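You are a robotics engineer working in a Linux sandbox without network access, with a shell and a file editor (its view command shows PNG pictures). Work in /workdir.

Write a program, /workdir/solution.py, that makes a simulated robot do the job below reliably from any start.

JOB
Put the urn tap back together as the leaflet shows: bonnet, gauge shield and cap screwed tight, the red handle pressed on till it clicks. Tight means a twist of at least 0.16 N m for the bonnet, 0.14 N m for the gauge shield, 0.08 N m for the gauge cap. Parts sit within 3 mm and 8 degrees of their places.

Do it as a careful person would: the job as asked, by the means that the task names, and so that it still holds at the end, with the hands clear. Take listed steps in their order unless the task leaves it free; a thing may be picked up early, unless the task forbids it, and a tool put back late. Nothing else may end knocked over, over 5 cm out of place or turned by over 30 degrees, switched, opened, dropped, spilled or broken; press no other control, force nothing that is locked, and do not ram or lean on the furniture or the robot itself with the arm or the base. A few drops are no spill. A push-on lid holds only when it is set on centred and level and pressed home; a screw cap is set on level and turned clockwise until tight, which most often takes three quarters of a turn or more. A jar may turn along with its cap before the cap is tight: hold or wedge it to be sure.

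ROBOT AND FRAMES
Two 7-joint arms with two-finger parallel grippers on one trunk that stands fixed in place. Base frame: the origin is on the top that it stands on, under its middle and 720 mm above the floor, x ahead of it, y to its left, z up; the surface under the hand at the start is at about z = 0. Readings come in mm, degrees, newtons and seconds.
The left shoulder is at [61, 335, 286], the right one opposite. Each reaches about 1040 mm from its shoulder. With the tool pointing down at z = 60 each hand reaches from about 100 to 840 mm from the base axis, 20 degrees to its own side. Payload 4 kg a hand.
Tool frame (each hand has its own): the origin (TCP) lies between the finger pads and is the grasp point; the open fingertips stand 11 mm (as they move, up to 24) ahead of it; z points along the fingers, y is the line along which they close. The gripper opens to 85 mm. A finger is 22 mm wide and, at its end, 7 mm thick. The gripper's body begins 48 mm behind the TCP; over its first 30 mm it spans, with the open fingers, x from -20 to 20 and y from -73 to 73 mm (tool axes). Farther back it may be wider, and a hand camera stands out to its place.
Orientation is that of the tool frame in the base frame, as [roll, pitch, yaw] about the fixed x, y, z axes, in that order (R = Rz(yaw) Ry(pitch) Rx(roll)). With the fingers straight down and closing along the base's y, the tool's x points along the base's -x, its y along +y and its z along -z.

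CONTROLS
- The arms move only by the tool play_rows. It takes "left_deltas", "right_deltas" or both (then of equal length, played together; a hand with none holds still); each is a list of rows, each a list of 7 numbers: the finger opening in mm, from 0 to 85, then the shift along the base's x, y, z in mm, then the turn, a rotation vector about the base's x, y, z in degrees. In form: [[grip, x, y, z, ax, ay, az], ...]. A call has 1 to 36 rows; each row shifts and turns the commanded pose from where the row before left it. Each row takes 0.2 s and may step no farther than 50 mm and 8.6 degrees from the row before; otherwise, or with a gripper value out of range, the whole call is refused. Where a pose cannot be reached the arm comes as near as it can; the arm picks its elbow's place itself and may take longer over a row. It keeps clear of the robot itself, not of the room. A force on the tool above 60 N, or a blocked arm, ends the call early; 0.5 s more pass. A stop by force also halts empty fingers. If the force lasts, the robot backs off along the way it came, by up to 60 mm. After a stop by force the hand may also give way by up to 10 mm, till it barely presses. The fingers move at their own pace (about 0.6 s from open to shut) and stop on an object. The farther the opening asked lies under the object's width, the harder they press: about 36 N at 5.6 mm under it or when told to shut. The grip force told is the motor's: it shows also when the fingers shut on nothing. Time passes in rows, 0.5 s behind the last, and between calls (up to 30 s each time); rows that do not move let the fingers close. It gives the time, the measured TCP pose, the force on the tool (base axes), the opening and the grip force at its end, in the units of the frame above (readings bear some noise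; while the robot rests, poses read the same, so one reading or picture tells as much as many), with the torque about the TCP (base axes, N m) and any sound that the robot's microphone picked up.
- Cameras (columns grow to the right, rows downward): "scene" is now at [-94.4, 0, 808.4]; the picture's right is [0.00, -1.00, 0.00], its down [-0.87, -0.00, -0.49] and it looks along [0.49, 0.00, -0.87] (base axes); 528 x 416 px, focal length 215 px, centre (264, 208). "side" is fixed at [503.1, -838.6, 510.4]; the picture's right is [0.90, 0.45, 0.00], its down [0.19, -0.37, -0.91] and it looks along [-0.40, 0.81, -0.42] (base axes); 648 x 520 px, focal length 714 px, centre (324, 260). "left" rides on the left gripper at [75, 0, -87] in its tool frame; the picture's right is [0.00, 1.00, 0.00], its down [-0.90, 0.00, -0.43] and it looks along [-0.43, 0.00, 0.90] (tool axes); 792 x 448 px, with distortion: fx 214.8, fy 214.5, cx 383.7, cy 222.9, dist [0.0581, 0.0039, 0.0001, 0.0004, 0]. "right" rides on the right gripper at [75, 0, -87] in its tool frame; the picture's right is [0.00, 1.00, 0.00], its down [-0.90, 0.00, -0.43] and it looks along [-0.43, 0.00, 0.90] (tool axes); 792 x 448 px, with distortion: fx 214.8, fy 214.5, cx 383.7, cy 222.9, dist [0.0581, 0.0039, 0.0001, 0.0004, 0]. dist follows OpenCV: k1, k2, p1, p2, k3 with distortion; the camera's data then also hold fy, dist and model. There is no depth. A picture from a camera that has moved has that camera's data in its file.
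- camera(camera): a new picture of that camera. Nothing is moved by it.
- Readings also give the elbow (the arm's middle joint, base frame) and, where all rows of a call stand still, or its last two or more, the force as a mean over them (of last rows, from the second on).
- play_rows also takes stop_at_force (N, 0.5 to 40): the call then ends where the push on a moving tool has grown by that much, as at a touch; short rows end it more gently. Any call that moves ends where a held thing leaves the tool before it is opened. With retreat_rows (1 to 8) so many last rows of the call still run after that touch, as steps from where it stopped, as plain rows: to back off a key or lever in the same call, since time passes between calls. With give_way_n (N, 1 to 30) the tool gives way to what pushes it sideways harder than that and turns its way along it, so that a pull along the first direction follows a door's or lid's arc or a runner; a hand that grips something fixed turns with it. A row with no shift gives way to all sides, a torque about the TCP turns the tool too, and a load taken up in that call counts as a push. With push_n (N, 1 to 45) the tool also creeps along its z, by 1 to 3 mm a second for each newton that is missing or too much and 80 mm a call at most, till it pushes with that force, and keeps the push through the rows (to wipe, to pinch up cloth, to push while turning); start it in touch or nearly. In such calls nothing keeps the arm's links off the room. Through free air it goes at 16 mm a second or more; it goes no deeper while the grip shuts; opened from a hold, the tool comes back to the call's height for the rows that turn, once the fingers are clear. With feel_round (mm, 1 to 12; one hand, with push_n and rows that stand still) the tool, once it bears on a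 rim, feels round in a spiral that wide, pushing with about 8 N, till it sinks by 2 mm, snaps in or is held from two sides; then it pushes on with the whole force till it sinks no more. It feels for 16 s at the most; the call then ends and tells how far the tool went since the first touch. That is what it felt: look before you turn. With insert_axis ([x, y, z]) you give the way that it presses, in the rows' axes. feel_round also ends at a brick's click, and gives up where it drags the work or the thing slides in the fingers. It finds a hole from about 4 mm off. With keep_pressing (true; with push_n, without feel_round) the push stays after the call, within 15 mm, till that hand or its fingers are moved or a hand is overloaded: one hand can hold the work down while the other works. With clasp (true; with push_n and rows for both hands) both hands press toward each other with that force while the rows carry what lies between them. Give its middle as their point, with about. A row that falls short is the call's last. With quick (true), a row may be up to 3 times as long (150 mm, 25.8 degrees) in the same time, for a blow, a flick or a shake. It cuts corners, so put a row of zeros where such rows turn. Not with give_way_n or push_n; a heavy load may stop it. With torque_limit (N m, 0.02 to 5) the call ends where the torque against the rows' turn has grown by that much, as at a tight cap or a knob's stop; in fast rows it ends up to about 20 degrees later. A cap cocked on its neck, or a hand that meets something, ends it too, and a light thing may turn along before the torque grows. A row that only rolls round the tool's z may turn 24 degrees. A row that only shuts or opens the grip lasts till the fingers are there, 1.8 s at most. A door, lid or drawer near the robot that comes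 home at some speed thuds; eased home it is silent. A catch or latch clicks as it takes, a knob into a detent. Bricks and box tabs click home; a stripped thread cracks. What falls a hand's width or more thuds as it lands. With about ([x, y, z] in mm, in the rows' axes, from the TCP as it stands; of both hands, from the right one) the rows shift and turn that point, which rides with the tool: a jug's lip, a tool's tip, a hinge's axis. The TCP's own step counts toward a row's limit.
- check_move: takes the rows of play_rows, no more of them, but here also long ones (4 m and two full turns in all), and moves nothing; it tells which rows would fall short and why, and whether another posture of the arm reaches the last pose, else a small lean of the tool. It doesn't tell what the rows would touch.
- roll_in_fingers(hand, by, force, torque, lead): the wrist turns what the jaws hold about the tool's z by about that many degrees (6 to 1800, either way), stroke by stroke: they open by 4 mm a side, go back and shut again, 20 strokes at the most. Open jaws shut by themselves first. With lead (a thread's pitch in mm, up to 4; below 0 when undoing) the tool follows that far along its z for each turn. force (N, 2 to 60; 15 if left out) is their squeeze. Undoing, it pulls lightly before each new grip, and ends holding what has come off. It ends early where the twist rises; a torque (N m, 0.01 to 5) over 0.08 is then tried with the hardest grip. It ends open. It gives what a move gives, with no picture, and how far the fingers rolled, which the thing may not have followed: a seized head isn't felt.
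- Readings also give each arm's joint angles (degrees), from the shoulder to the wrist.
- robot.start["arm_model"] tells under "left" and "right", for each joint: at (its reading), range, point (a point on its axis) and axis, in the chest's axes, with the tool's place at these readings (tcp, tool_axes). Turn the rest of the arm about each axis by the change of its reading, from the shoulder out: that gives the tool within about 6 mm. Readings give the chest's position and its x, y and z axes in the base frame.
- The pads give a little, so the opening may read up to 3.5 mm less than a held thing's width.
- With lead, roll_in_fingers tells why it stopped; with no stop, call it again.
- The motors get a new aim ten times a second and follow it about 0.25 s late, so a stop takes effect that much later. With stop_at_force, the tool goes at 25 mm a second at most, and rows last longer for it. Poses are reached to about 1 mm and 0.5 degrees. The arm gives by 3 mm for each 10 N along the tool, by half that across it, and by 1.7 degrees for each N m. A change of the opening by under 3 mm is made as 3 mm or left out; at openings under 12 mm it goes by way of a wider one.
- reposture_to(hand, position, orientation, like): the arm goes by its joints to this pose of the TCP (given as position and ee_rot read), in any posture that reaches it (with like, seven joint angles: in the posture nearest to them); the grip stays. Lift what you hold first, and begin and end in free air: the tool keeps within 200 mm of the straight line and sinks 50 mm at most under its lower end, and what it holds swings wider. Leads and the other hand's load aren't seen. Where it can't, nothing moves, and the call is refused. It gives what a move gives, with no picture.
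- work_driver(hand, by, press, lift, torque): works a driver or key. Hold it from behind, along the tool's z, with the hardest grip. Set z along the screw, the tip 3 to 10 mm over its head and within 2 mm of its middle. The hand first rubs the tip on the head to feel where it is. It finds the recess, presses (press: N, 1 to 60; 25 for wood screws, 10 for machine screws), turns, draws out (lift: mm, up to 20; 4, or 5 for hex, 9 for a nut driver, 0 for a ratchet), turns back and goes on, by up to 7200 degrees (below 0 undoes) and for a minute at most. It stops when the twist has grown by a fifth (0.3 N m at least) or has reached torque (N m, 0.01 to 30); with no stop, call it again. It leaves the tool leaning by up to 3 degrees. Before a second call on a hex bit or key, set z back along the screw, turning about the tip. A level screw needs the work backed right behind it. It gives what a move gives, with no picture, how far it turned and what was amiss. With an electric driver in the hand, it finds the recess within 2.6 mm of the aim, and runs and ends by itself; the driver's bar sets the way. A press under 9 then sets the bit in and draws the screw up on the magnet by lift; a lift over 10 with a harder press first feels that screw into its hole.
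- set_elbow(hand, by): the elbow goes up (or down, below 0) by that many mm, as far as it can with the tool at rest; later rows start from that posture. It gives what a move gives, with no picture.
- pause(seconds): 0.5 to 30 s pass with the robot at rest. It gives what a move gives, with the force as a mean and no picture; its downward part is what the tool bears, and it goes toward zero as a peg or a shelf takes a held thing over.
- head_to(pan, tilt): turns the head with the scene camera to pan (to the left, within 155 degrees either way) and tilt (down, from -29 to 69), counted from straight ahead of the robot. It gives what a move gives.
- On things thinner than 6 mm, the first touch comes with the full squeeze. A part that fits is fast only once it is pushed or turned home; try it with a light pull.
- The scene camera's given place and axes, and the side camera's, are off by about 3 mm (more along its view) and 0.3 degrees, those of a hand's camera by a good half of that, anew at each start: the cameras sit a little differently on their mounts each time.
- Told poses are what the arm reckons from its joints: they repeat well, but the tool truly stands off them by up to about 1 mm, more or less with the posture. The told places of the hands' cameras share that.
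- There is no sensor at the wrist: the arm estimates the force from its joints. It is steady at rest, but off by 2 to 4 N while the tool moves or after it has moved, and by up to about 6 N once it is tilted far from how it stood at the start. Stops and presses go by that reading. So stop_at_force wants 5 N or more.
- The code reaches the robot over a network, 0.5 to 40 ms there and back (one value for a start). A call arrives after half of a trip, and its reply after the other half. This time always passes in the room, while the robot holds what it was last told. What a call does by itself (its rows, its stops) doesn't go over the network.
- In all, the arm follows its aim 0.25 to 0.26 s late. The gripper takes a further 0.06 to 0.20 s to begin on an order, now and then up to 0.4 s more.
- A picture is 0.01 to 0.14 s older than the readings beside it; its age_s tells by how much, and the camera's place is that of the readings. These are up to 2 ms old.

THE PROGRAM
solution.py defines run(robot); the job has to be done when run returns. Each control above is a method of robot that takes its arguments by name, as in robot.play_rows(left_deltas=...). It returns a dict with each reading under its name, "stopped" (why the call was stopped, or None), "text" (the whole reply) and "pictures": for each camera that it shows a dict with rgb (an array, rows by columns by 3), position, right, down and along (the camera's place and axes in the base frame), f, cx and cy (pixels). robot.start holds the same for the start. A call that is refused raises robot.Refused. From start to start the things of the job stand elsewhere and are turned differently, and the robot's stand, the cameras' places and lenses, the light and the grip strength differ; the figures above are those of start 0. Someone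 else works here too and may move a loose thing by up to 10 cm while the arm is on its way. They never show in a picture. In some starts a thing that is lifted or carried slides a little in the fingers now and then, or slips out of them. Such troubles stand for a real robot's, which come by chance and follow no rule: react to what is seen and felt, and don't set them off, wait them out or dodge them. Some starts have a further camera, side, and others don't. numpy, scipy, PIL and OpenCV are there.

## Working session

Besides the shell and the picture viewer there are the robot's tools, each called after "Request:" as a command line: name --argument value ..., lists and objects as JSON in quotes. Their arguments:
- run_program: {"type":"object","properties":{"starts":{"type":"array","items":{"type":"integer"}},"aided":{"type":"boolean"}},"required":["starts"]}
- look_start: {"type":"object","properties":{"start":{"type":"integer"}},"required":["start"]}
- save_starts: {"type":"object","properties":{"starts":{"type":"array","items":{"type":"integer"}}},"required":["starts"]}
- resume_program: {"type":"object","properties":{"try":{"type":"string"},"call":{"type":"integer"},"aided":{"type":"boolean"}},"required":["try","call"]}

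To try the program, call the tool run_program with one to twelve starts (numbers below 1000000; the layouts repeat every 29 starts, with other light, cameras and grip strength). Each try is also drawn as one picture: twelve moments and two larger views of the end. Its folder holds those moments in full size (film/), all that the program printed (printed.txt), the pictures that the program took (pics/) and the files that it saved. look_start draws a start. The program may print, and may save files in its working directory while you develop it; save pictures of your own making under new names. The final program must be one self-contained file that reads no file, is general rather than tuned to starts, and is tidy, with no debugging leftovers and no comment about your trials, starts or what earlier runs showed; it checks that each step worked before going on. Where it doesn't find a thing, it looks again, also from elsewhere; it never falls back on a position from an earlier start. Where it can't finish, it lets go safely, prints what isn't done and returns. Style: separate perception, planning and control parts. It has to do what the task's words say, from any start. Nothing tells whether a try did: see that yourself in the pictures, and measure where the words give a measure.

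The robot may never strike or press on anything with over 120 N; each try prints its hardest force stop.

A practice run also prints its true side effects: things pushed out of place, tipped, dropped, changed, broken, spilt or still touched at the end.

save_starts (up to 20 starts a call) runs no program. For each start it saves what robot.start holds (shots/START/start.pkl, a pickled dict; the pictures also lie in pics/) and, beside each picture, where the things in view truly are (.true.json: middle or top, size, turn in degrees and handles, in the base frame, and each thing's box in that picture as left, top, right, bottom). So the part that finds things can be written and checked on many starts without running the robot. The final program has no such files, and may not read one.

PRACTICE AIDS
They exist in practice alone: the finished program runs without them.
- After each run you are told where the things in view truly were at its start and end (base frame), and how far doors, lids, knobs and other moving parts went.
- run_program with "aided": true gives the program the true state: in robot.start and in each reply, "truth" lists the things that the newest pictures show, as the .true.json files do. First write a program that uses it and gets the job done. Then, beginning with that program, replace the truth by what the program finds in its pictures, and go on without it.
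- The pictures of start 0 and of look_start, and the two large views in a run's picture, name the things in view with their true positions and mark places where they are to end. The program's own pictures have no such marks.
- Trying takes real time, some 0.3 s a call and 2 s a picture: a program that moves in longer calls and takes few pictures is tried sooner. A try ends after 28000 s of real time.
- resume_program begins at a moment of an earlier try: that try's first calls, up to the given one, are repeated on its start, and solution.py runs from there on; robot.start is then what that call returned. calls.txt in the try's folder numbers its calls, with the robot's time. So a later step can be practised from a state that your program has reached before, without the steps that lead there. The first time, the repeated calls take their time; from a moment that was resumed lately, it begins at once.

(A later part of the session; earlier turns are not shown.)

```bash
cd /workdir && ls && wc -l src/*.py && cat mk.sh && cat wrap.py
```

```text
dev.py
e1.py
e10.py
e11.py
e12.py
e2.py
e3.py
e4.py
e5.py
e6.py
e7.py
e8.py
e9.py
eB.py
ed.py
explib.py
fix1.py
fix2.py
fix3.py
gripcal.pkl
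k.py
mc.py
mk.sh
mkexp.py
mkres.py
o1.txt
o2.txt
pics
pre1.py
pre2.py
pre3.py
rec.py
runs
sheet.py
shots
show.py
sol_dev_034.py
solution.py
src
src_bak_037
start0
surv.py
t1.py
t10.py
t11.py
t12.py
t13.py
t14.py
t15.py
t16.py
t17.py
t18.py
t19.py
t2.py
t20.py
t21.py
t22.py
t3.py
t30.py
t31.py
t32.py
t33.py
t4.py
t40.py
t41.py
t42.py
t43.py
t44.py
t45.py
t46.py
t47.py
t48.py
t49.py
t5.py
t50.py
t51.py
t6.py
t60.py
t61.py
t62.py
t63.py
t64.py
t65.py
t66.py
t67.py
t68.py
t7.py
t70.py
t71.py
t72.py
t73.py
t74.py
t75.py
t76.py
t77.py
t78.py
t79.py
t8.py
t80.py
t9.py
tab.py
tab2.py
tapfit.pkl
tr.sh
v
wrap.py
  119 src/a_geometry.py
  153 src/b_shapes.py
  180 src/c_models.py
  106 src/d_view.py
   97 src/e_fit.py
   82 src/f_colour.py
  319 src/g_find.py
  112 src/h_kin.py
  258 src/i_plan.py
  198 src/m_arm.py
  339 src/p_job.py
 1963 total
cat src/*.py dev.py > k.py
cat src/*.py wrap.py > solution.py


# ---------------- development wrapper (not part of the final program)
import pickle as _pk, time as _tm, traceback as _tb, threading as _th
np.set_printoptions(precision=1, suppress=True, linewidth=220)
_LONG = dict(cup='seat cup', stem='valve stem', spring='valve spring', bonnet='bonnet', handle='tap handle', seal='gauge seal',
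             tube='sight tube', shield='gauge shield', cap='gauge cap')
_D = SimpleNamespace(out=None, pics=[], events=[], truth={}, n=0, t=0.0, depth=0, start=None)


def _say(*a):
    print('%3d %6.1f' % (_D.n, _D.t), *a, file=_D.out, flush=True)


class _Proxy:
    def __init__(s, robot):
        s._r, s.start, s.Refused = robot, robot.start, robot.Refused

    def __getattr__(s, name):
        def call(**k):
            _D.n += 1
            try:
                r = getattr(s._r, name)(**k)
            except s.Refused as e:
                _say('REFUSED', name, str(e)[:200])
                raise
            for t in r.get('truth') or []:
                _D.truth[t['name']] = dict(t, n=_D.n)
            if name == 'check_move':
                if 'every row is in reach' not in r['text']:
                    _say('check_move NO', r['text'][:160].replace('\n', ' '))
                return r
            _D.t = r.get('t', _D.t)
            if name == 'camera':
                p = dict(r['pictures'][k['camera']])
                r['pictures'][k['camera']]['rgb'] = rgb = np.asarray(p['rgb'], np.uint8)
                p['rgb'] = cv2.imencode('.png', rgb)[1]
                _D.pics.append(dict(p, n=_D.n, key=rgb[::50, ::50].tobytes(), truth=r.get('truth')))
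                _say('PIC', len(_D.pics) - 1, k['camera'])
                return r
            h = k.get('hand') or ('left' if 'left_deltas' in k else 'right')
            rows = k.get(h + '_deltas')
            m = __import__('re').search(r'hardest press[^:]*: *([0-9.]+)', r['text'])
            if m and m.group(1) != getattr(_D, 'hard', '0'): _D.hard = m.group(1); _say('HARDEST', _D.hard); print('ARM PRESS', _D.hard, 'at call', _D.n)
            if 'short' in r['text'] or 'reach' in r['text']: _say('TEXT', r['text'][r['text'].find('head pan'):][:400].replace('\n', ' '))
            o = {a: b for a, b in k.items() if not a.endswith('_deltas') and a not in ('hand', 'like', 'position', 'orientation')}
            f = lambda a: np.array(r[h + a])
            _say(h[0], name[:4], (len(rows), np.sum(rows, 0)[1:4]) if rows else '', o or '', '->', f('_position'), 'F', f('_wrist_force'),
                 'w', r[h + '_width'], r[h + '_grasp_force'], 'q', np.round(f('_joint angles')).astype(int).tolist(), (r['stopped'] or '')[:90],
                 r.get('heard') or '', r.get('fingers rolled', ''))
            return r
        return call


def _pack(x):
    if isinstance(x, View):
        key = x.rgb[::50, ::50].tobytes()
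        return ('view', next((i for i, p in enumerate(_D.pics) if p['key'] == key), -1), x.pose.p, x.pose.R, cv2.imencode('.png', x.covered)[1])
    if isinstance(x, Pose): return ('pose', x.p, x.R)
    if isinstance(x, Load): return ('load', x.name, _pack(x.pose))
    if isinstance(x, Step): return ('step', x.part)
    if isinstance(x, Kind): return ('kind', x.label)
    if isinstance(x, Match): return ('match', _pack(x.pose), x.score, x.colour)
    if isinstance(x, (list, tuple)): return [_pack(a) for a in x]
    if isinstance(x, dict): return {a: _pack(b) for a, b in x.items()}
    return x


def _desc(name, pose):
    if not pose: return 'none'
    k = PARTS[name]; t = _D.truth.get(_LONG[name])
    s = '%s tilt %.0f yaw %.0f' % (pose.apply(k.middle), angle_between(pose.axis, Z), yaw_of(pose))
    return s + (' TRUE %s tilt %s (n%d)' % (t['centre'], t['tilt'], t['n']) if t else '')


def _trace(cls, name, report):
    inner = getattr(cls, name)
    def outer(self, *a, **k):
        state = _pack({f: getattr(self, f) for f in ('tap', 'block', 'loose', 'fitted', 'ruled_out')})
        args, t = _pack(a), _tm.process_time()
        _D.depth += 1
        try:
            r = inner(self, *a, **k)
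        finally:
            _D.depth -= 1
        if not _D.depth:
            _D.events.append(dict(what=name, n=_D.n, state=state, args=args, result=_pack(r), truth=dict(_D.truth)))
            if name == 'survey' and self.clutter is not None:
                _D.events[-1]['maps'] = (self.free, self.clutter.astype(np.float16))
            _say('E%d' % (len(_D.events) - 1), name.upper(), '%.1fs' % (_tm.process_time() - t), report(self, r, *a))
        return r
    setattr(cls, name, outer)


_trace(Scene, 'survey', lambda s, r, *a: 'tap %s block %s\n' % (s.tap and (s.tap.p, round(yaw_of(s.tap), 1)), s.block and s.block.p)
       + '\n'.join('      %s %s' % (n, _desc(n, s.loose.get(n))) for n in PARTS if n not in s.fitted))
_trace(Scene, 'sight', lambda s, r, n, *a: n + ' ' + _desc(n, s.loose.get(n)))
_trace(Scene, 'sight_load', lambda s, r, load, v, tool, *a: '%s slid %s %.2f %.2f held %s ax %s | %s' % (load.name, r, s.dbg[0].score, s.dbg[1].score, load.pose.p, load.pose.axis * 57.3, _desc(load.name, tool @ load.pose)))
_trace(Scene, 'sight_target', lambda s, r, *a: 'meets %s rests %s tap %s' % (*r, s.tap.p))
for _n in ('sight_fitted',):
    if hasattr(Scene, _n):
        _trace(Scene, _n, lambda s, r, step, *a: '%s %s | %s' % (step.part, r, _desc(step.part, s.fitted.get(step.part) or s.loose.get(step.part))))
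_mit = Scene.match_in_tap
def _mit2(s, n, g, *a):
    o = _mit(s, n, g, *a); r = s.dbg; _say('MATCH score %.2f col %.2f off %s | %s' % (r.score, r.colour, r.pose.p - g.p, _desc(n, r.pose))); return o
Scene.match_in_tap = _mit2


def _mark(name, report=lambda *a: ''):
    inner = getattr(Assembler, name)
    def outer(self, *a, **k):
        _say('>>', name, report(*a, **k))
        try:
            return inner(self, *a, **k)
        except Trouble as e:
            _say('!! TROUBLE in', name, e)
            raise
    setattr(Assembler, name, outer)


_mark('assemble', lambda step, *a: '=================== ' + step.part)
_mark('take', lambda n, p, *a: '%s cost %.1f lean %.0f' % (p.hand, p.cost, angle_between(p.poses[3].axis, -Z)))
for _n in ('take_back', 'set_down', 'lower', 'inspect', 'recover', 'survey'):
    _mark(_n, lambda *a, **k: '')
_run = run


def run(robot):
    _D.out = open('trace.txt', 'w')
    for t in robot.start.get('truth') or []:
        _D.truth[t['name']] = dict(t, n=0)
    try:
        _run(_Proxy(robot))
    except BaseException:
        _say(_tb.format_exc())
        print(_tb.format_exc()[-600:])
    finally:
        print('calls', _D.n, 't', _D.t, 'cpu %.0f' % _tm.process_time())
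        _pk.dump(dict(pics=_D.pics, events=_D.events, start={k: v for k, v in robot.start.items() if k != 'pictures'}), open('rec.pkl', 'wb'))
```

```bash
cd /workdir && cat src/p_job.py
```

```text
# ======================================================================================
# The job
# ======================================================================================

TRIES_A_STEP, MOVES_A_FETCH, AIMS_A_GRIP, PLANS_A_CHOICE, ROUTES_A_PLAN = 10, 7, 3, 60, 2
ABOVE_THE_TAP = 205.0
NUDGES = ((0, 0), (0, 0), (0.8, 0), (0, 0), (-0.8, 0), (0, 0.8), (0, 0), (0, -0.8))  # of the aim, along the tool's x and y


class Assembler:
    """Carries out the leaflet's steps, with one arm at work and the other parked."""

    def __init__(self, robot):
        self.arms = Body(robot).arms
        self.scene = Scene([arm.model.foot for arm in self.arms.values()])
        self.planner = Planner(self.scene, {hand: arm.model for hand, arm in self.arms.items()})
        self.arm = None  # the one that is not parked

    # ---- getting about

    def routes(self, arm, goal):
        return self.planner.routes(arm.hand, arm.aim, arm.twist, goal, hand_points(arm.opening, arm.load),
                                   lowest=0 if arm.load else ABOVE_THE_TAP + 25)

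    @staticmethod
    def follow(arm, legs):
        for leg, shift in zip(legs, (CAREFUL, FAST, CAREFUL)):
            if max(arm.aim.gap(leg[-1])) > 0.5:
                arm.move(*leg, shift=shift, rest=int(leg is legs[-1] or max(leg[-1].gap(legs[-1][-1])) < 0.5))

    def park(self, arm):
        """Take an arm out of the way, high and to its own side."""
        goal = arm.model.station(*PARK)
        climbs = self.planner.climbs(arm.hand, arm.aim, max(arm.aim.p[2], goal.p[2] + 40))
        ways = chain(islice(self.routes(arm, goal), 0, 15, 2) if self.scene.clutter is not None else (),
                     ([up, arm.model.arc(up[-1], goal, arm.twist), [goal]] for up in climbs))
        if legs := next((legs for legs in ways if arm.reaches(sum(legs, []))), None):
            self.follow(arm, legs)
        else:
            arm.move(*climbs[0])
            arm.reposture(goal.at_height(arm.aim.p[2]))
        if abs(arm.joints - arm.usual_posture(arm.aim)).max() > 30:
            arm.reposture(arm.aim)
        self.arm = None

    def begin(self, plans):
        """Go to the first pose of the first plan that an arm can carry out, and return that plan, or None."""
        if self.arm:
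            self.arm.raise_elbow()
        for plan in islice(plans, PLANS_A_CHOICE):
            arm = self.arms[plan.hand]
            if self.arm not in (None, arm):
                self.park(self.arm)
            if not arm.load and abs(arm.opening - plan.opening) > 3:
                arm.set_opening(plan.opening)
            routes = (legs for legs in islice(self.routes(arm, plan.poses[0]), 3 * ROUTES_A_PLAN)
                      if self.planner.arm_stays_clear(arm.hand, arm.joints, [arm.aim, *sum(legs, []), *plan.poses[1:]]))
            for legs in islice(routes, ROUTES_A_PLAN):
                if arm.reaches(sum(legs, []) + plan.poses[1:]):
                    self.arm = arm
                    self.follow(arm, legs)
                    return plan
        return None

    # ---- looking

    def survey(self, name):
        """Look over the whole table, from further places too if the part or the tap is not seen."""
        if self.arm:
            self.park(self.arm)
        views = []
        for stations in SURVEYS:
            for arm in self.arms.values():
                self.arm = arm
                arm.set_opening(85)
                for station in stations:
                    way = arm.model.arc(arm.aim, arm.model.station(*station), arm.twist)
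                    if arm.reaches(way):
                        arm.move(*way, shift=FAST, rest=1)
                        views.append(arm.picture())
                self.park(arm)
            self.scene.survey(views)
            if name in self.scene.loose:
                return
        raise Trouble("it is not to be seen" if self.scene.tap else "the tap is not to be seen")

    def loaded_picture(self):
        """Take a picture, make sure in it that the held part has not slid, and return what else it shows."""
        arm, view = self.arm, self.arm.picture()
        if self.scene.sight_load(arm.load, view, arm.pose, arm.opening):
            raise Trouble("it has slid in the fingers")
        return view.cover(arm.load.kind.shape.placed(arm.pose @ arm.load.pose))

    # ---- handling parts

    def grasp(self, name, part, grip):
        """Go slowly to the grip, close the fingers on a part that has this pose, and return the load."""
        arm, kind, opening = self.arm, PARTS[name], self.arm.opening
        if not arm.creep(grip.p - arm.aim.p) and arm.pose.gap(grip)[0] > 2.5:
            raise Trouble("the fingers met something on their way to it")
        arm.close_on(kind)
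        self.scene.loose.pop(name, None)
        if not (arm.holds and kind.width - 5 < arm.opening < opening - 5):
            raise Trouble("the fingers did not close on it")
        held = arm.pose.inverse() @ part
        held = held.turned(swing(held.axis, held.axis * [1, 0, 1]))
        return Load(name, Pose(held.p * [1, 0, 1], held.R))

    def take(self, name, plan, views):
        """Add two looks to the views of a part and take it as planned; tells whether it was where the plan has it."""
        arm = self.arm
        part = self.scene.loose[name] = plan.part
        for poses in ([], plan.poses[1:3]):
            if poses:
                arm.move(*(part @ plan.part.inverse() @ pose for pose in poses), rest=1)
            views.append(arm.picture())
            self.scene.sight(name, views)
            part = self.scene.loose.get(name)
            if not part or part.gap(plan.part)[0] > 4 or angle_between(part.axis, plan.part.axis) > 5:
                return False
        near, grip, lifted, out = (part @ plan.part.inverse() @ pose for pose in plan.poses[2:])
        arm.move(near)
        arm.load = self.grasp(name, part, grip)
        arm.move(lifted, shift=2 * SLOW)
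        arm.move(out, rest=1)
        return True

    def take_back(self, step, inserters):
        """Take a part that is not right in the tap, and lift it out."""
        part = self.scene.loose.pop(step.part)
        plan = self.begin(self.planner.extractions(step, part, inserters))
        if not plan:
            raise Trouble("no hand can get at it")
        arm = self.arm
        arm.move(*plan.poses[1:3])
        load = self.grasp(step.part, part, plan.poses[3])
        if step.torque:
            arm.roll(-1500, torque=1)
            arm.close_on(load.kind)
        arm.load = load
        arm.move(arm.aim.shifted(10 * Z), shift=SLOW)
        self.rise(step)

    def set_down(self, inserters):
        """Put the held part on a free spot, upright if the grip allows."""
        arm, load = self.arm, self.arm.load
        self.scene.sight_load(load, arm.picture(), arm.pose, arm.opening)
        plan = self.begin(self.planner.set_downs(arm.hand, arm.aim, load, arm.opening, inserters))
        if not plan:
            raise Trouble("there is no place to put it down")
        planned = load.pose
        self.scene.sight_load(load, arm.picture(), arm.pose, arm.opening)
        down = plan.poses[1] @ planned @ load.pose.inverse()
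        down = down.shifted(max(1 - down.apply(hand_points(arm.opening))[:, 2].min(), 0) * Z)
        arm.move(down.shifted(20 * Z))
        arm.creep(-20.3 * Z)
        arm.let_go(plan.opening)
        self.scene.loose[load.name] = plan.part
        arm.move(arm.aim.backed(STAND_OFF + 10), shift=3 * SLOW)

    def fetch(self, step, inserters):
        """Get a part into a hand that reaches the tap, upright and held from straight above."""
        if step.part in self.scene.loose and self.scene.loose[step.part].p[2] > 50:
            self.take_back(step, inserters)
            self.set_down(inserters)
        views = []
        for _ in range(MOVES_A_FETCH):
            if step.part not in self.scene.loose:
                views.clear()
                self.survey(step.part)
            plan = self.begin(self.planner.fetches(step.part, inserters))
            if not plan:
                del self.scene.loose[step.part]
                raise Trouble("no hand can get at it")
            if self.take(step.part, plan, views):
                if plan.direct:
                    return
                views.clear()
                self.set_down(inserters)
        if step.part in self.scene.loose:
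            self.scene.rule_out(step.part, self.scene.loose.pop(step.part))
        raise Trouble("it could not be got into a good grip")

    def lower(self, step, plan, nudge):
        """Sight the held part's place and lower the part until it rests there; tells whether it went in."""
        arm = self.arm
        views = [self.loaded_picture()]
        arm.move(*plan.poses[1:3], rest=1)
        views.append(self.loaded_picture())
        meets, rests = self.scene.sight_target(step, views)
        meets, underside = meets + arm.aim.R @ [*nudge, 0], arm.load.pose.p

        def height():
            return arm.pose.apply(underside)[2]

        def sink(by, shift=SLOW):
            goal = height() + by[2]
            for _ in range(2):
                if arm.creep(by * LEVEL + (goal - height()) * Z, shift) or height() < rests[2] + 1.2:
                    return True
                if not step.torque:
                    break
                arm.feel_in()
                by = 0 * by
            return height() < goal + 1.2

        arm.move(arm.aim.shifted((meets - arm.pose.apply(underside)) * LEVEL))
        lowest = rests[2] - 2 * bool(step.torque)
        entered = arm.line_up(meets + 2.5 * Z, underside) and sink(max(lowest - height(), -6.5) * Z, GENTLE)
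        if entered and step.centred:
            entered = sink(rests + (step.centred - step.rests) * Z - arm.pose.apply(underside))
        if entered and height() > rests[2] + 1.2:
            sink((lowest - height()) * Z)
        self.scene.sight_load(arm.load, arm.picture(), arm.pose, arm.opening)
        return arm.pose.apply(arm.load.pose.p)[2] < rests[2] + step.play

    def insert(self, step, nudges):
        """Bring the held part into its place, with a slightly different aim after each miss."""
        arm = self.arm
        for nudge in islice(nudges, AIMS_A_GRIP):
            plan = self.begin(self.planner.insertions(step, arm.hand, arm.load))
            if not plan:
                raise Trouble("the hand does not reach its place")
            if self.lower(step, plan, nudge):
                return
            arm.move(arm.aim.at_height(plan.poses[2].p[2]), shift=2 * SLOW)
        raise Trouble("it does not go in")

    def screw_tight(self, step):
        """Screw the part down till the twist is reached, and again to be sure that it no longer gives."""
        arm = self.arm
        for _ in range(6):
            tight, turned = arm.roll(400, step.torque)
            if tight and turned < 20:
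                return
        raise Trouble("it does not get tight")

    def rise(self, step):
        """Draw the hand straight up, till it and its load are clear of the tap and of the part that was put in."""
        arm, kind = self.arm, PARTS[step.part]
        top = self.scene.tap.p[2] + max(step.clears, (step.home + kind.height) * (not arm.load))
        lowest = arm.aim.apply(hand_points(arm.opening, arm.load))[:, 2].min()
        arm.move(arm.aim.shifted(max(top + 15 - lowest, 0) * Z), shift=3 * SLOW)

    def inspect(self, step):
        """Look at a part's place, from another side too if need be; tells whether the part sits there."""
        plans = self.planner.inspections(step)
        if arm := self.arm:
            plans.sort(key=lambda plan: (plan.hand != arm.hand, sum(arm.aim.gap(plan.poses[0]))))
        for first in (0, len(plans) // 3 + 1):
            if plan := self.begin(plans[first:]):
                views = [self.arm.picture()]
                self.arm.move(*plan.poses[1:], rest=1)
                if self.scene.sight_fitted(step, views + [self.arm.picture()]):
                    return True
        return False

    def inserters(self, step):
        """The hands that reach a part's place."""
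        return [hand for hand in HANDS if self.planner.insertions(step, hand)] or list(HANDS)

    def assemble(self, step, nudges):
        """One try at one step of the leaflet."""
        if not self.scene.tap:
            self.survey(step.part)
        self.fetch(step, self.inserters(step))
        self.insert(step, nudges)
        if step.torque:
            self.screw_tight(step)
        else:
            self.arm.let_go(self.arm.opening + 10)
        self.rise(step)
        if step.clicks and not self.arm.press_till_click():
            raise Trouble("it does not click")
        if not self.inspect(step):
            raise Trouble("it does not sit in its place")

    def get_clear(self, step):
        """After trouble, take the hand away from what it was at, and put down what it still holds."""
        arm = self.arm
        if not arm or not self.scene.tap:
            return
        if not arm.load:
            arm.set_opening(max(arm.opening, PARTS[step.part].width + 12))
        if level_distance(arm.aim.p, self.scene.tap.apply(step.x * X)) < 25:
            self.rise(step)
        elif arm.aim.p[2] < 100:
            arm.move(arm.aim.backed(STAND_OFF))
        if arm.load:
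            self.set_down(self.inserters(step))

    def recover(self, step):
        """After trouble, get clear and look for a lost part in the tap; tells whether the step is done all the same."""
        self.get_clear(step)
        if not self.scene.tap or step.part in self.scene.loose or not self.inspect(step):
            return False
        if step.torque or step.clicks:  # nothing shows that it is fast, so it is put on anew
            self.scene.loose[step.part] = self.scene.fitted.pop(step.part)
        return step.part in self.scene.fitted

    def carry_out(self, step):
        """Try a step until it is done; tells whether it is."""
        nudges = cycle(NUDGES)
        for tries in range(TRIES_A_STEP):
            try:
                if not (tries and self.recover(step)):
                    self.assemble(step, nudges)
                return True
            except Trouble as trouble:
                print(f"{PARTS[step.part].label}: {trouble}")
        return False

    def withdraw(self, step):
        """Leave the hand empty and out of the way."""
        with suppress(Trouble):
            self.get_clear(step)
        with suppress(Trouble):
            if self.arm and self.arm.load:
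                self.arm.creep(-self.arm.aim.p[2] * Z)
                self.arm.let_go(self.arm.opening + 12)
            if self.arm:
                self.park(self.arm)

    def run(self):
        for arm in self.arms.values():
            with suppress(Trouble):
                self.park(arm)
        left = list(STEPS)
        while left and self.carry_out(left[0]):
            del left[0]
        self.withdraw(left[0] if left else STEPS[-1])
        if left:
            print("Not done:", ", ".join(PARTS[step.part].label for step in left))


def run(robot):
    Assembler(robot).run()
```

```bash
cd /workdir && sh mk.sh && cat src/m_arm.py src/i_plan.py
```

```text
# ======================================================================================
# Control
# ======================================================================================

ROW_TURN, ROWS_A_CALL = 8.4, 36
FAST, CAREFUL, SLOW, GENTLE = 30.0, 15.0, 3.0, 1.0  # mm a row
TOUCH = 6.0  # N
LINED_UP = 0.35


def after_row(pose, row):
    return pose.shifted(row[1:4]).turned(Rotation.from_rotvec(row[4:], degrees=True).as_matrix())


class Body:
    """The robot with its newest readings."""

    def __init__(self, robot):
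        self.robot, self.readings = robot, robot.start
        chest = Pose(np.array(robot.start["chest position"], float),
                     Rotation.from_matrix(np.array(robot.start["chest axes"], float).T).as_matrix())
        self.arms = {hand: Arm(self, hand, ArmModel(robot.start["arm_model"][hand], chest)) for hand in HANDS}

    def call(self, control, **arguments):
        try:
            self.readings = getattr(self.robot, control)(**arguments)
        except self.robot.Refused as refusal:
            raise Trouble(f"{control} was refused: {refusal}") from refusal
        return self.readings


class Arm:
    """One arm with its gripper and camera."""

    def __init__(self, body, hand, model):
        self.body, self.hand, self.model, self.load = body, hand, model, None
        self.aim, self.asked_opening = self.pose, min(self.opening, 85.0)
        self.mount = camera_mount(body.robot.start["pictures"][hand], self.pose)

    def reading(self, name):
        return np.array(self.body.readings[f"{self.hand}_{name}"], float)

    @property
    def pose(self):
        return Pose(self.reading("position"), Rotation.from_euler("xyz", self.reading("ee_rot"), True).as_matrix())

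    @property
    def opening(self):
        return float(self.reading("width"))

    @property
    def holds(self):
        """Whether there is something between the fingers."""
        return self.reading("grasp_force") > 0.7 and self.opening > 3

    @property
    def joints(self):
        return self.reading("joint angles")

    @property
    def twist(self):
        """Roughly how far the wrist is wound."""
        return -self.model.side * self.joints[6]

    def picture(self):
        """The hand camera's view, less what the fingers and the arms stand in front of."""
        tool = self.pose
        hulls = [tool.apply(block.corners) for block in finger_blocks(self.opening)]
        hulls += [hull for arm in self.body.arms.values() for hull in arm.model.links(arm.joints)]
        return View(self.body.robot.camera(camera=self.hand)["pictures"][self.hand], tool @ self.mount).cover(hulls)

    def rows(self, poses):
        """Rows that lead the commanded pose to one pose each; the robot takes them in tenths."""
        rows, aim = [], self.aim
        for pose in poses:
            step = [*(pose.p - aim.p), *Rotation.from_matrix(pose.R @ aim.R.T).as_rotvec(degrees=True)]
            rows.append([self.asked_opening, *np.round(step, 1).tolist()])
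            aim = after_row(aim, rows[-1])
        return rows

    def steps(self, poses, shift, spin=ROW_TURN):
        return filled([self.aim, *poses], shift, spin)[1:]

    def reaches(self, poses):
        """Whether the robot says that it can take the tool through these poses."""
        try:
            reply = self.body.robot.check_move(**{f"{self.hand}_deltas": self.rows(self.steps(poses, 4000, 90))})
        except self.body.robot.Refused:
            return False
        return "every row is in reach" in reply["text"]

    def play(self, poses, **options):
        """Lead the tool through poses, one a row; tells why it was stopped, if so."""
        false_alarms = 0
        while poses:
            rows = self.rows(poses[:ROWS_A_CALL])
            reply = self.body.call("play_rows", **{f"{self.hand}_deltas": rows}, **options)
            stopped = reply["stopped"] or ("short by" in reply["text"] and "a pose is out of reach")
            self.aim = self.pose if stopped else reduce(after_row, rows, self.aim)
            if self.load and not self.holds:
                self.load = None
                raise Trouble("it has slipped out of the fingers")
            if not stopped:
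                poses = poses[ROWS_A_CALL:]
            elif "left the tool" in stopped and false_alarms < 3:  # a soft part has given a little
                false_alarms += 1
                poses = self.steps(poses[np.argmin([sum(self.aim.gap(pose)) for pose in poses]):], FAST + 1)
            else:
                return stopped
        return None

    def move(self, *poses, shift=CAREFUL, rest=0):
        """Go through poses in free air."""
        for steps in (self.steps(poses, shift) + [poses[-1]] * rest, [poses[-1]] * 5):
            if stopped := self.play(steps):
                raise Trouble(stopped)
            distance, angle = self.pose.gap(poses[-1])
            if distance < 3 and angle < 2:
                return
        self.creep(self.pose.p - self.aim.p)
        raise Trouble("the hand is held back on its way")

    def creep(self, by, shift=SLOW):
        """Shift the tool slowly; tells whether it got there without touching anything."""
        return not self.play(self.steps([self.aim.shifted(by)], shift), stop_at_force=TOUCH)

    def line_up(self, goal, point):
        """Bring a point of the tool down to a place, so that it keeps its line when it goes on down.

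        A joint that reverses jumps a little, so the last steps have to be straight ones.
        """
        for _ in range(4):
            self.move(self.aim.shifted(goal + 9 * Z - self.pose.apply(point)), shift=2 * SLOW)
            straight = 0
            for height in np.arange(7.5, -1, -1.5):
                off = goal + height * Z - self.pose.apply(point)
                straight = (straight + 1) * (np.linalg.norm(off * LEVEL) < LINED_UP)
                if not self.creep(off * (Z if straight else Z + 0.6 * LEVEL)):
                    return False
            if straight and level_distance(goal, self.pose.apply(point)) < 1.3 * LINED_UP:
                break
        return True

    def set_opening(self, opening):
        self.asked_opening = float(min(opening, 85.0))
        self.play([self.aim])

    def close_on(self, kind):
        """Shut the fingers on a part, and wait till the grip has settled."""
        self.set_opening(kind.squeeze)
        self.play([self.aim] * 4)

    def let_go(self, opening):
        self.load = None
        self.set_opening(opening)

    def feel_in(self):
        """Push lightly and feel round till the load sinks into its place."""
        self.play([self.aim] * 3, push_n=10, feel_round=3)
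        self.aim = self.pose

    def press_till_click(self):
        """Press with the shut fingertips on what is under them, harder step by step; tells whether a click was heard."""
        self.set_opening(0)
        above = self.aim
        self.creep(-22 * Z)
        for _ in range(14):
            stopped = self.play([self.aim.shifted(-depth * Z) for depth in (1, 2, 2, 2)])
            clicked = any(word in str(self.body.readings.get("heard", "")) for word in ("snap", "click"))
            if clicked or stopped or self.reading("wrist_force")[2] > 48:
                break
        self.move(above, shift=SLOW)
        return clicked

    def roll(self, degrees, torque):
        """Turn what is between the fingers along a thread; tells whether that torque was reached, and after what turn."""
        self.load = None
        reply = self.body.call("roll_in_fingers", hand=self.hand, by=degrees, force=30, torque=torque, lead=2)
        self.aim, self.asked_opening = self.pose, self.opening
        return "torque" in (reply["stopped"] or ""), abs(reply.get("fingers rolled", degrees))

    def usual_posture(self, pose):
        return self.model.solve(pose.p[None], pose.R[None])[0][0]

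    def raise_elbow(self):
        """Lift the elbow if it has sunk far under its usual height."""
        usual, present = self.model.forward([self.usual_posture(self.aim), self.joints])[0][:, 3, 2]
        if present < min(usual - 100, 430):
            self.body.call("set_elbow", hand=self.hand, by=float(usual - present - 60))
            self.aim = self.pose

    def reposture(self, pose):
        """Go by the joints to a pose, and into the usual posture for it."""
        self.body.call("reposture_to", hand=self.hand, position=pose.p.tolist(), like=self.usual_posture(pose).tolist(),
                       orientation=Rotation.from_matrix(pose.R).as_euler("xyz", degrees=True).tolist())
        self.aim = self.pose


PARK = (55, 420, 330, 0)  # stations of an arm: bearing, distance from its foot, height, twist
SURVEYS = ((PARK, (12, 270, 300, -12), (-35, 330, 300, 35), (-66, 260, 300, 50)),
           ((100, 280, 300, -80), (30, 260, 300, -90), (-20, 260, 300, 90), (-50, 380, 300, 0), (-82, 260, 300, 90)))
STAND_OFF, HOVER, LEAST_ROOM, TRAVEL_ROOM, TRAVEL_HEIGHT = 45.0, 28.0, 3.0, 20.0, 60.0
SHOULDER_ROOM, UNDER_SHOULDER = 210.0, 170.0  # the tool keeps this far from the other arm's foot, or this low
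ELBOW_ROOM = 80.0  # from the middle of the arm's links
EASY = 4.5  # the cost up to which a plan is as good as any


@dataclass
class Plan:
    """Tool poses for one hand to go through, with its fingers at some opening."""
    hand: str
    poses: list
    cost: float
    opening: float = 0.0
    part: Pose = None  # where the part is taken to be
    direct: bool = False  # its grip is the one that the tap needs


def ranked(plans):
    return sorted((plan for plan in plans if plan.cost < np.inf), key=lambda plan: plan.cost)


def filled(poses, shift=15.0, spin=6.0):
    """The same way in steps of at most this shift and spin."""
    dense = [poses[0]]
    for a, b in zip(poses, poses[1:]):
        distance, angle = a.gap(b)
        dense += [a.toward(b, share) for share in np.linspace(0, 1, int(max(distance / shift, angle / spin) - 0.01) + 2)[1:]]
    return dense


@dataclass(frozen=True)
class Grip:
    """A way to take a part that has some pose."""
    kind: Kind
    part: Pose
    yaw: float  # where the camera is
    lean: float = 0.0  # of the fingers, that way
    roll: float = 0.0  # of the fingers, to the side
    waist: float = 0.0  # where on the part; none for a grip from straight above, as the tap needs it

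    @property
    def opening(self):
        return (self.kind.girth(self.waist) if self.waist else self.kind.width) + (9 if self.roll else 14)

    @property
    def tool(self):
        kind, part, rolled = self.kind, self.part, turn(heading(self.yaw), self.roll)
        R = rolled @ tool_down(self.yaw) @ turn(Y, self.lean)
        if not self.waist:
            return Pose(part.apply(kind.grip * Z) - R[:, 2] * fingertips(kind.width), R)
        if tilt_of(part) == 90:
            least = (2 * PAD_HALF * np.cos(np.radians(self.lean)) + 2.5) * (R[:, 2] @ part.axis < -0.5)
            middle = part.apply(min(max(self.waist, least), kind.height) * Z)
            depth = middle[2] - 1.8 - abs(rolled[2, :2]).max() * (self.opening / 2 + 8)
            corner = middle - depth / rolled[2, 2] * rolled[:, 2]
        else:
            foot = min(part.p[2], part.apply(kind.height * Z)[2])
            corner = part.apply(kind.middle) * LEVEL - 3 * np.sign(self.lean) * heading(self.yaw)
            corner += (foot + max(self.waist - 10, 1.8)) * Z
        return Pose(corner - R @ [-PAD_HALF * np.sign(self.lean), 0, fingertips(kind.girth(self.waist))], R)

    @property
    def cost(self):
        """Of a grip that is less sure, or after which the part cannot be stood up."""
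        if not self.waist:
            return 0.0
        upright = not tilt_of(self.part.turned(righting(self.kind, self.tool, self.part)))
        return (3 + abs(abs(self.lean) - 51 * (upright and tilt_of(self.part) > 0)) / 25 + 0.5 * (self.lean < 0)
                + 5 * (not upright) + abs(self.roll) / 6 + 2 * (self.waist != self.kind.waists[0]))


def top_grips(kind, part):
    """Grips on an upright part from straight above."""
    yaws = np.arange(0, 360, 15) if kind.round else yaw_of(part) + np.array([0, 180])
    return [Grip(kind, part, yaw) for yaw in yaws if not tilt_of(part)]


def side_grips(kind, part):
    """Grips that only serve to move a part or to stand it up."""
    if tilt_of(part) != 90:
        return [Grip(kind, part, yaw, lean, 0, kind.waists[0]) for yaw in range(0, 360, 15) for lean in range(-59, 72, 10)]
    ends = [part] + [part.turned(turn(part.R[:, 0], 180), part.apply(kind.middle))] * kind.two_ended
    choices = product(ends, yaw_of(part) + np.array([0, 180]), range(-60, 71, 10), range(-14, 15, 7), kind.waists)
    grips = (Grip(kind, *choice) for choice in choices)
    return [grip for grip in grips if grip.part.apply(grip.waist * Z)[2] > 0.7 * abs(grip.roll)]


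def righting(kind, tool, part):
    """The rotation that brings a held part into its next resting posture: one nearer to upright if the grip allows."""
    def hand_stays_above(spin):
        corners = part.turned(spin, tool.p).apply(kind.shape.corners)
        return tool.turned(spin).apply(HAND_BODY)[:, 2].min() > corners[:, 2].min() + 2

    tilt, fingers = tilt_of(part), tool.axis * LEVEL
    upright = swing(part.axis, Z)
    if tilt == 0 or tilt == 90 and fingers @ part.axis < -0.55 and hand_stays_above(upright):
        return upright
    along = unit(part.axis * LEVEL if tilt == 90 else -fingers)
    lying = swing(part.axis, along - np.tan(np.radians(kind.dip)) * Z)
    if tilt == 180 and not (np.linalg.norm(fingers) > 0.55 and hand_stays_above(lying)):
        return swing(part.axis, -Z)
    return lying


class Planner:
    """Proposes ways for the hands, the best first. It moves nothing."""

    def __init__(self, scene, models):
        self.scene, self.models = scene, models

    def clearances(self, poses, points, but=None):
        """For each tool pose, how near points in the tool's frame come to anything; below 0 if into the table."""
        placed = np.array([pose.apply(points) for pose in poses])
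        return np.where(placed[..., 2].min(1) > -0.5, self.scene.room(placed, but).min(1), -1)

    def crowding(self, poses, points, but=None):
        """The cost of coming near things; infinite if too near."""
        room = self.clearances(poses, points, but).min()
        return np.inf if room < LEAST_ROOM else 8 / room

    def arm_stays_clear(self, hand, joints, poses):
        """Whether elbow and forearm keep off the things on the table while the tool goes through poses."""
        room = self.scene.from_clutter(self.models[hand].sweep(joints, filled(poses, 30, 8))).min(0)
        return room.min() > min(room[0] - 3, ELBOW_ROOM)

    def other_foot(self, hand):
        return next(model.foot for other, model in self.models.items() if other != hand)

    def strain(self, hand, poses):
        """The cost of the most awkward pose, and of coming near the other arm; infinite if one is out of reach."""
        nearest = min(level_distance(pose.backed(by).p, self.other_foot(hand)) for pose in poses for by in (40, 150, 300))
        return self.models[hand].strain(poses).max() + (150 / nearest) ** 4

    def climbs(self, hand, pose, height):
        """Ways from a pose to a height: near the other arm one that slants away from its shoulder, and the straight one."""
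        away, top = (pose.p - self.other_foot(hand)) * LEVEL, pose.at_height(height)
        lacking = SHOULDER_ROOM - np.linalg.norm(away)
        slanting = [pose.at_height(max(pose.p[2], UNDER_SHOULDER)), top.shifted(lacking * unit(away))]
        return [slanting] * bool(lacking > 0 and height > UNDER_SHOULDER) + [[top]]

    def routes(self, hand, start, twist, goal, points, lowest):
        """Clear ways from start to goal, each in three legs: up, round the arm's foot, and up or down."""
        first, last = self.clearances([start, goal], points) - 1
        far = level_distance(start.p, goal.p) > 100
        for height in np.arange(max(start.p[2], lowest * far), max(start.p[2] + 1, 460), 25):
            for up, down in product(self.climbs(hand, start, height), self.climbs(hand, goal, height)):
                arc = self.models[hand].arc(up[-1], down[-1], twist)
                across = filled([up[-1], *arc])
                places = np.array([pose.p for pose in across])
                needed = np.minimum(first + 0.15 * level_distance(places, start.p), last + 0.15 * level_distance(places, goal.p))
                if (min(pose.apply(points)[:, 2].min() for pose in across) > TRAVEL_HEIGHT * far
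                        and (self.clearances(across, points) > np.minimum(needed, TRAVEL_ROOM)).all()
                        and self.clearances(filled([start, *up]), points).min() > min(first, 6)
                        and self.clearances(filled([goal, *down]), points).min() > min(last, 6)):
                    yield [up, arc, [*down[:-1], goal]]

    def overhead(self, tool, points, room):
        """The lowest pose beside and above a tool's pose that has the camera where the tool was, or None."""
        for up in (0, 30, 60, 90):
            look = tool.shifted(up * Z - CAMERA_OFFSET * unit(tool.R[:, 0] * LEVEL))
            if self.clearances(filled([look, tool.shifted(up * Z)]), points).min() > room:
                return look
        return None

    def takes(self, name, grips, hands):
        """Plans to take a part: a pose to look at it from, two to come near it, the grip, and two to lift it."""
        plans = []
        for grip in grips:
            tool, points = grip.tool, hand_points(grip.opening)
            lifted = tool.shifted((20 if grip.part.p[2] > 3 and not tilt_of(grip.part) else 4) * Z)
            near, out = tool.backed(STAND_OFF), lifted.backed(STAND_OFF)
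            cost = self.crowding([tool, lifted, *filled([tool.backed(8), near, out])], points, name)
            if cost == np.inf or grip.kind.shape.distance(grip.part.local(tool.apply(points))).min() < 0:
                continue
            look = tool.backed(100) if grip.waist else self.overhead(tool.backed(60), points, 6)
            between = look and (look if grip.waist else near.at_height(look.p[2]))
            if look and self.crowding(filled([between, near]), points, name) < 2:
                plans += [Plan(hand, [look, between, near, tool, lifted, out], cost + grip.cost + self.strain(hand, [look, tool]),
                               grip.opening, grip.part, not grip.waist) for hand in hands]
        return ranked(plans)

    def fetches(self, name, inserters):
        """Plans to take a loose part: for the tap if that is easy, else also to put it down better."""
        kind, part = PARTS[name], self.scene.loose[name]
        direct = self.takes(name, top_grips(kind, part), inserters)
        yield from (plan for plan in direct if plan.cost < EASY)
        yield from ranked([plan for plan in direct if plan.cost >= EASY] + self.takes(name, side_grips(kind, part), HANDS))

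    def spots(self, hands, near):
        """Free places on the table from which one of these hands easily takes a part, the best first."""
        spots = GROUND[::12, ::12][ndimage.uniform_filter(np.float32(self.scene.free), 25, mode="constant")[::12, ::12] > 0.93]
        spots = spots[level_distance(spots, self.scene.tap.p) < 330]
        room = np.min([self.scene.room(spots + z * Z) for z in (10, 50, 100)], axis=0)
        reach = np.min([abs(level_distance(spots, self.models[hand].foot) - 440) for hand in hands], axis=0)
        feet = np.min([level_distance(spots, pose.p) for _, pose in self.scene.fixed], axis=0)
        cost = level_distance(spots, near) / 300 + (reach / 170) ** 4 + (150 / feet) ** 4 + (ROOM_MOST - room) / 10
        return spots[room > 35][np.argsort(cost[room > 35])]

    def set_downs(self, hand, tool, load, opening, inserters):
        """Plans to put a held part where it is better taken again: a pose above, the one to let go at, one to leave by."""
        kind, empty, loaded = load.kind, hand_points(opening + 12), hand_points(opening, load)
        tool = tool.turned(righting(kind, tool, tool @ load.pose))
        for spot in islice(self.spots(inserters, tool.p), 0, 60, 2):
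            plans = []
            for yaw in range(0, 360, 30):
                down = tool.turned(turn(Z, yaw))
                lowest = min((down @ load.pose).apply(kind.shape.corners)[:, 2].min(), down.apply(empty)[:, 2].min() - 1)
                down = down.shifted(spot - (down @ load.pose).apply(kind.middle) * LEVEL - lowest * Z)
                poses = [down.shifted(35 * Z), down, down.backed(STAND_OFF + 10)]
                cost = self.strain(hand, poses)
                if cost < np.inf:
                    cost += self.crowding(poses[:1], loaded) + self.crowding(poses, empty)
                    part = down @ load.pose
                    plans.append(Plan(hand, poses, cost, opening + 12, kind.resting(tilt_of(part), spot, yaw_of(part))))
            for plan in ranked(plans)[:4]:
                if plan.cost < EASY and self.promising(load.name, plan.part, inserters):
                    yield plan

    def promising(self, name, part, inserters):
        """Whether a part in this pose can be taken in a grip that gets it on."""
        if not tilt_of(part):
            return any(plan.cost < EASY for plan in self.takes(name, top_grips(PARTS[name], part), inserters))
        grips = [grip for grip in side_grips(PARTS[name], part) if grip.cost < (EASY if tilt_of(part) == 90 else 9)]
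        return any(self.takes(name, [grip], HANDS) for grip in grips)

    def insertions(self, step, hand, load=None):
        """Plans to bring a part into the tap: a pose to look down on its place, two above it, and the lowest."""
        kind, tap = PARTS[step.part], self.scene.tap
        load = load or Load(step.part, Grip(kind, at(), 0).tool.inverse())
        empty, loaded = hand_points(kind.width + 12), hand_points(kind.width, load)
        plans = []
        for yaw in yaw_of(tap) + np.arange(0, 360, 15 if kind.round else 180):
            R = swing(tool_down(yaw) @ load.pose.axis, Z) @ tool_down(yaw)
            hover, lowest = (Pose(tap.apply([step.x, 0, z]) - R @ load.pose.p, R) for z in (step.clears + HOVER, step.rests))
            look = self.overhead(hover, loaded, 12)
            if look:
                room = self.clearances([lowest.backed(by) for by in (4, 20, 45)], empty, step.over).min()
                cost = self.strain(hand, [look, lowest]) + (2 / room if room > 2 else np.inf) + (look.p[2] - hover.p[2]) / 90
                plans.append(Plan(hand, [look, hover.at_height(look.p[2]), hover, lowest], cost, kind.width + 12))
        return ranked(plans)

    def extractions(self, step, part, hands):
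        """Plans to take a part out of the tap again: a pose beside its place, two above the part, and the grip."""
        off = (part.p - self.scene.tap.apply([step.x, 0, step.rests])) * (not step.sunk)
        for plan in ranked(plan for hand in hands for plan in self.insertions(step, hand)):
            look, *above, lowest = plan.poses
            yield Plan(plan.hand, [look, *(pose.shifted(off * LEVEL) for pose in above),
                                   lowest.shifted(off * LEVEL + max(off[2], 1) * Z)], plan.cost, plan.opening)

    def inspections(self, step):
        """Plans to look at a part's place from aside, and then from straight above."""
        return ranked(Plan(hand, plan.poses[2::-1], plan.cost, plan.opening)
                      for hand in HANDS for plan in self.insertions(step, hand))
```

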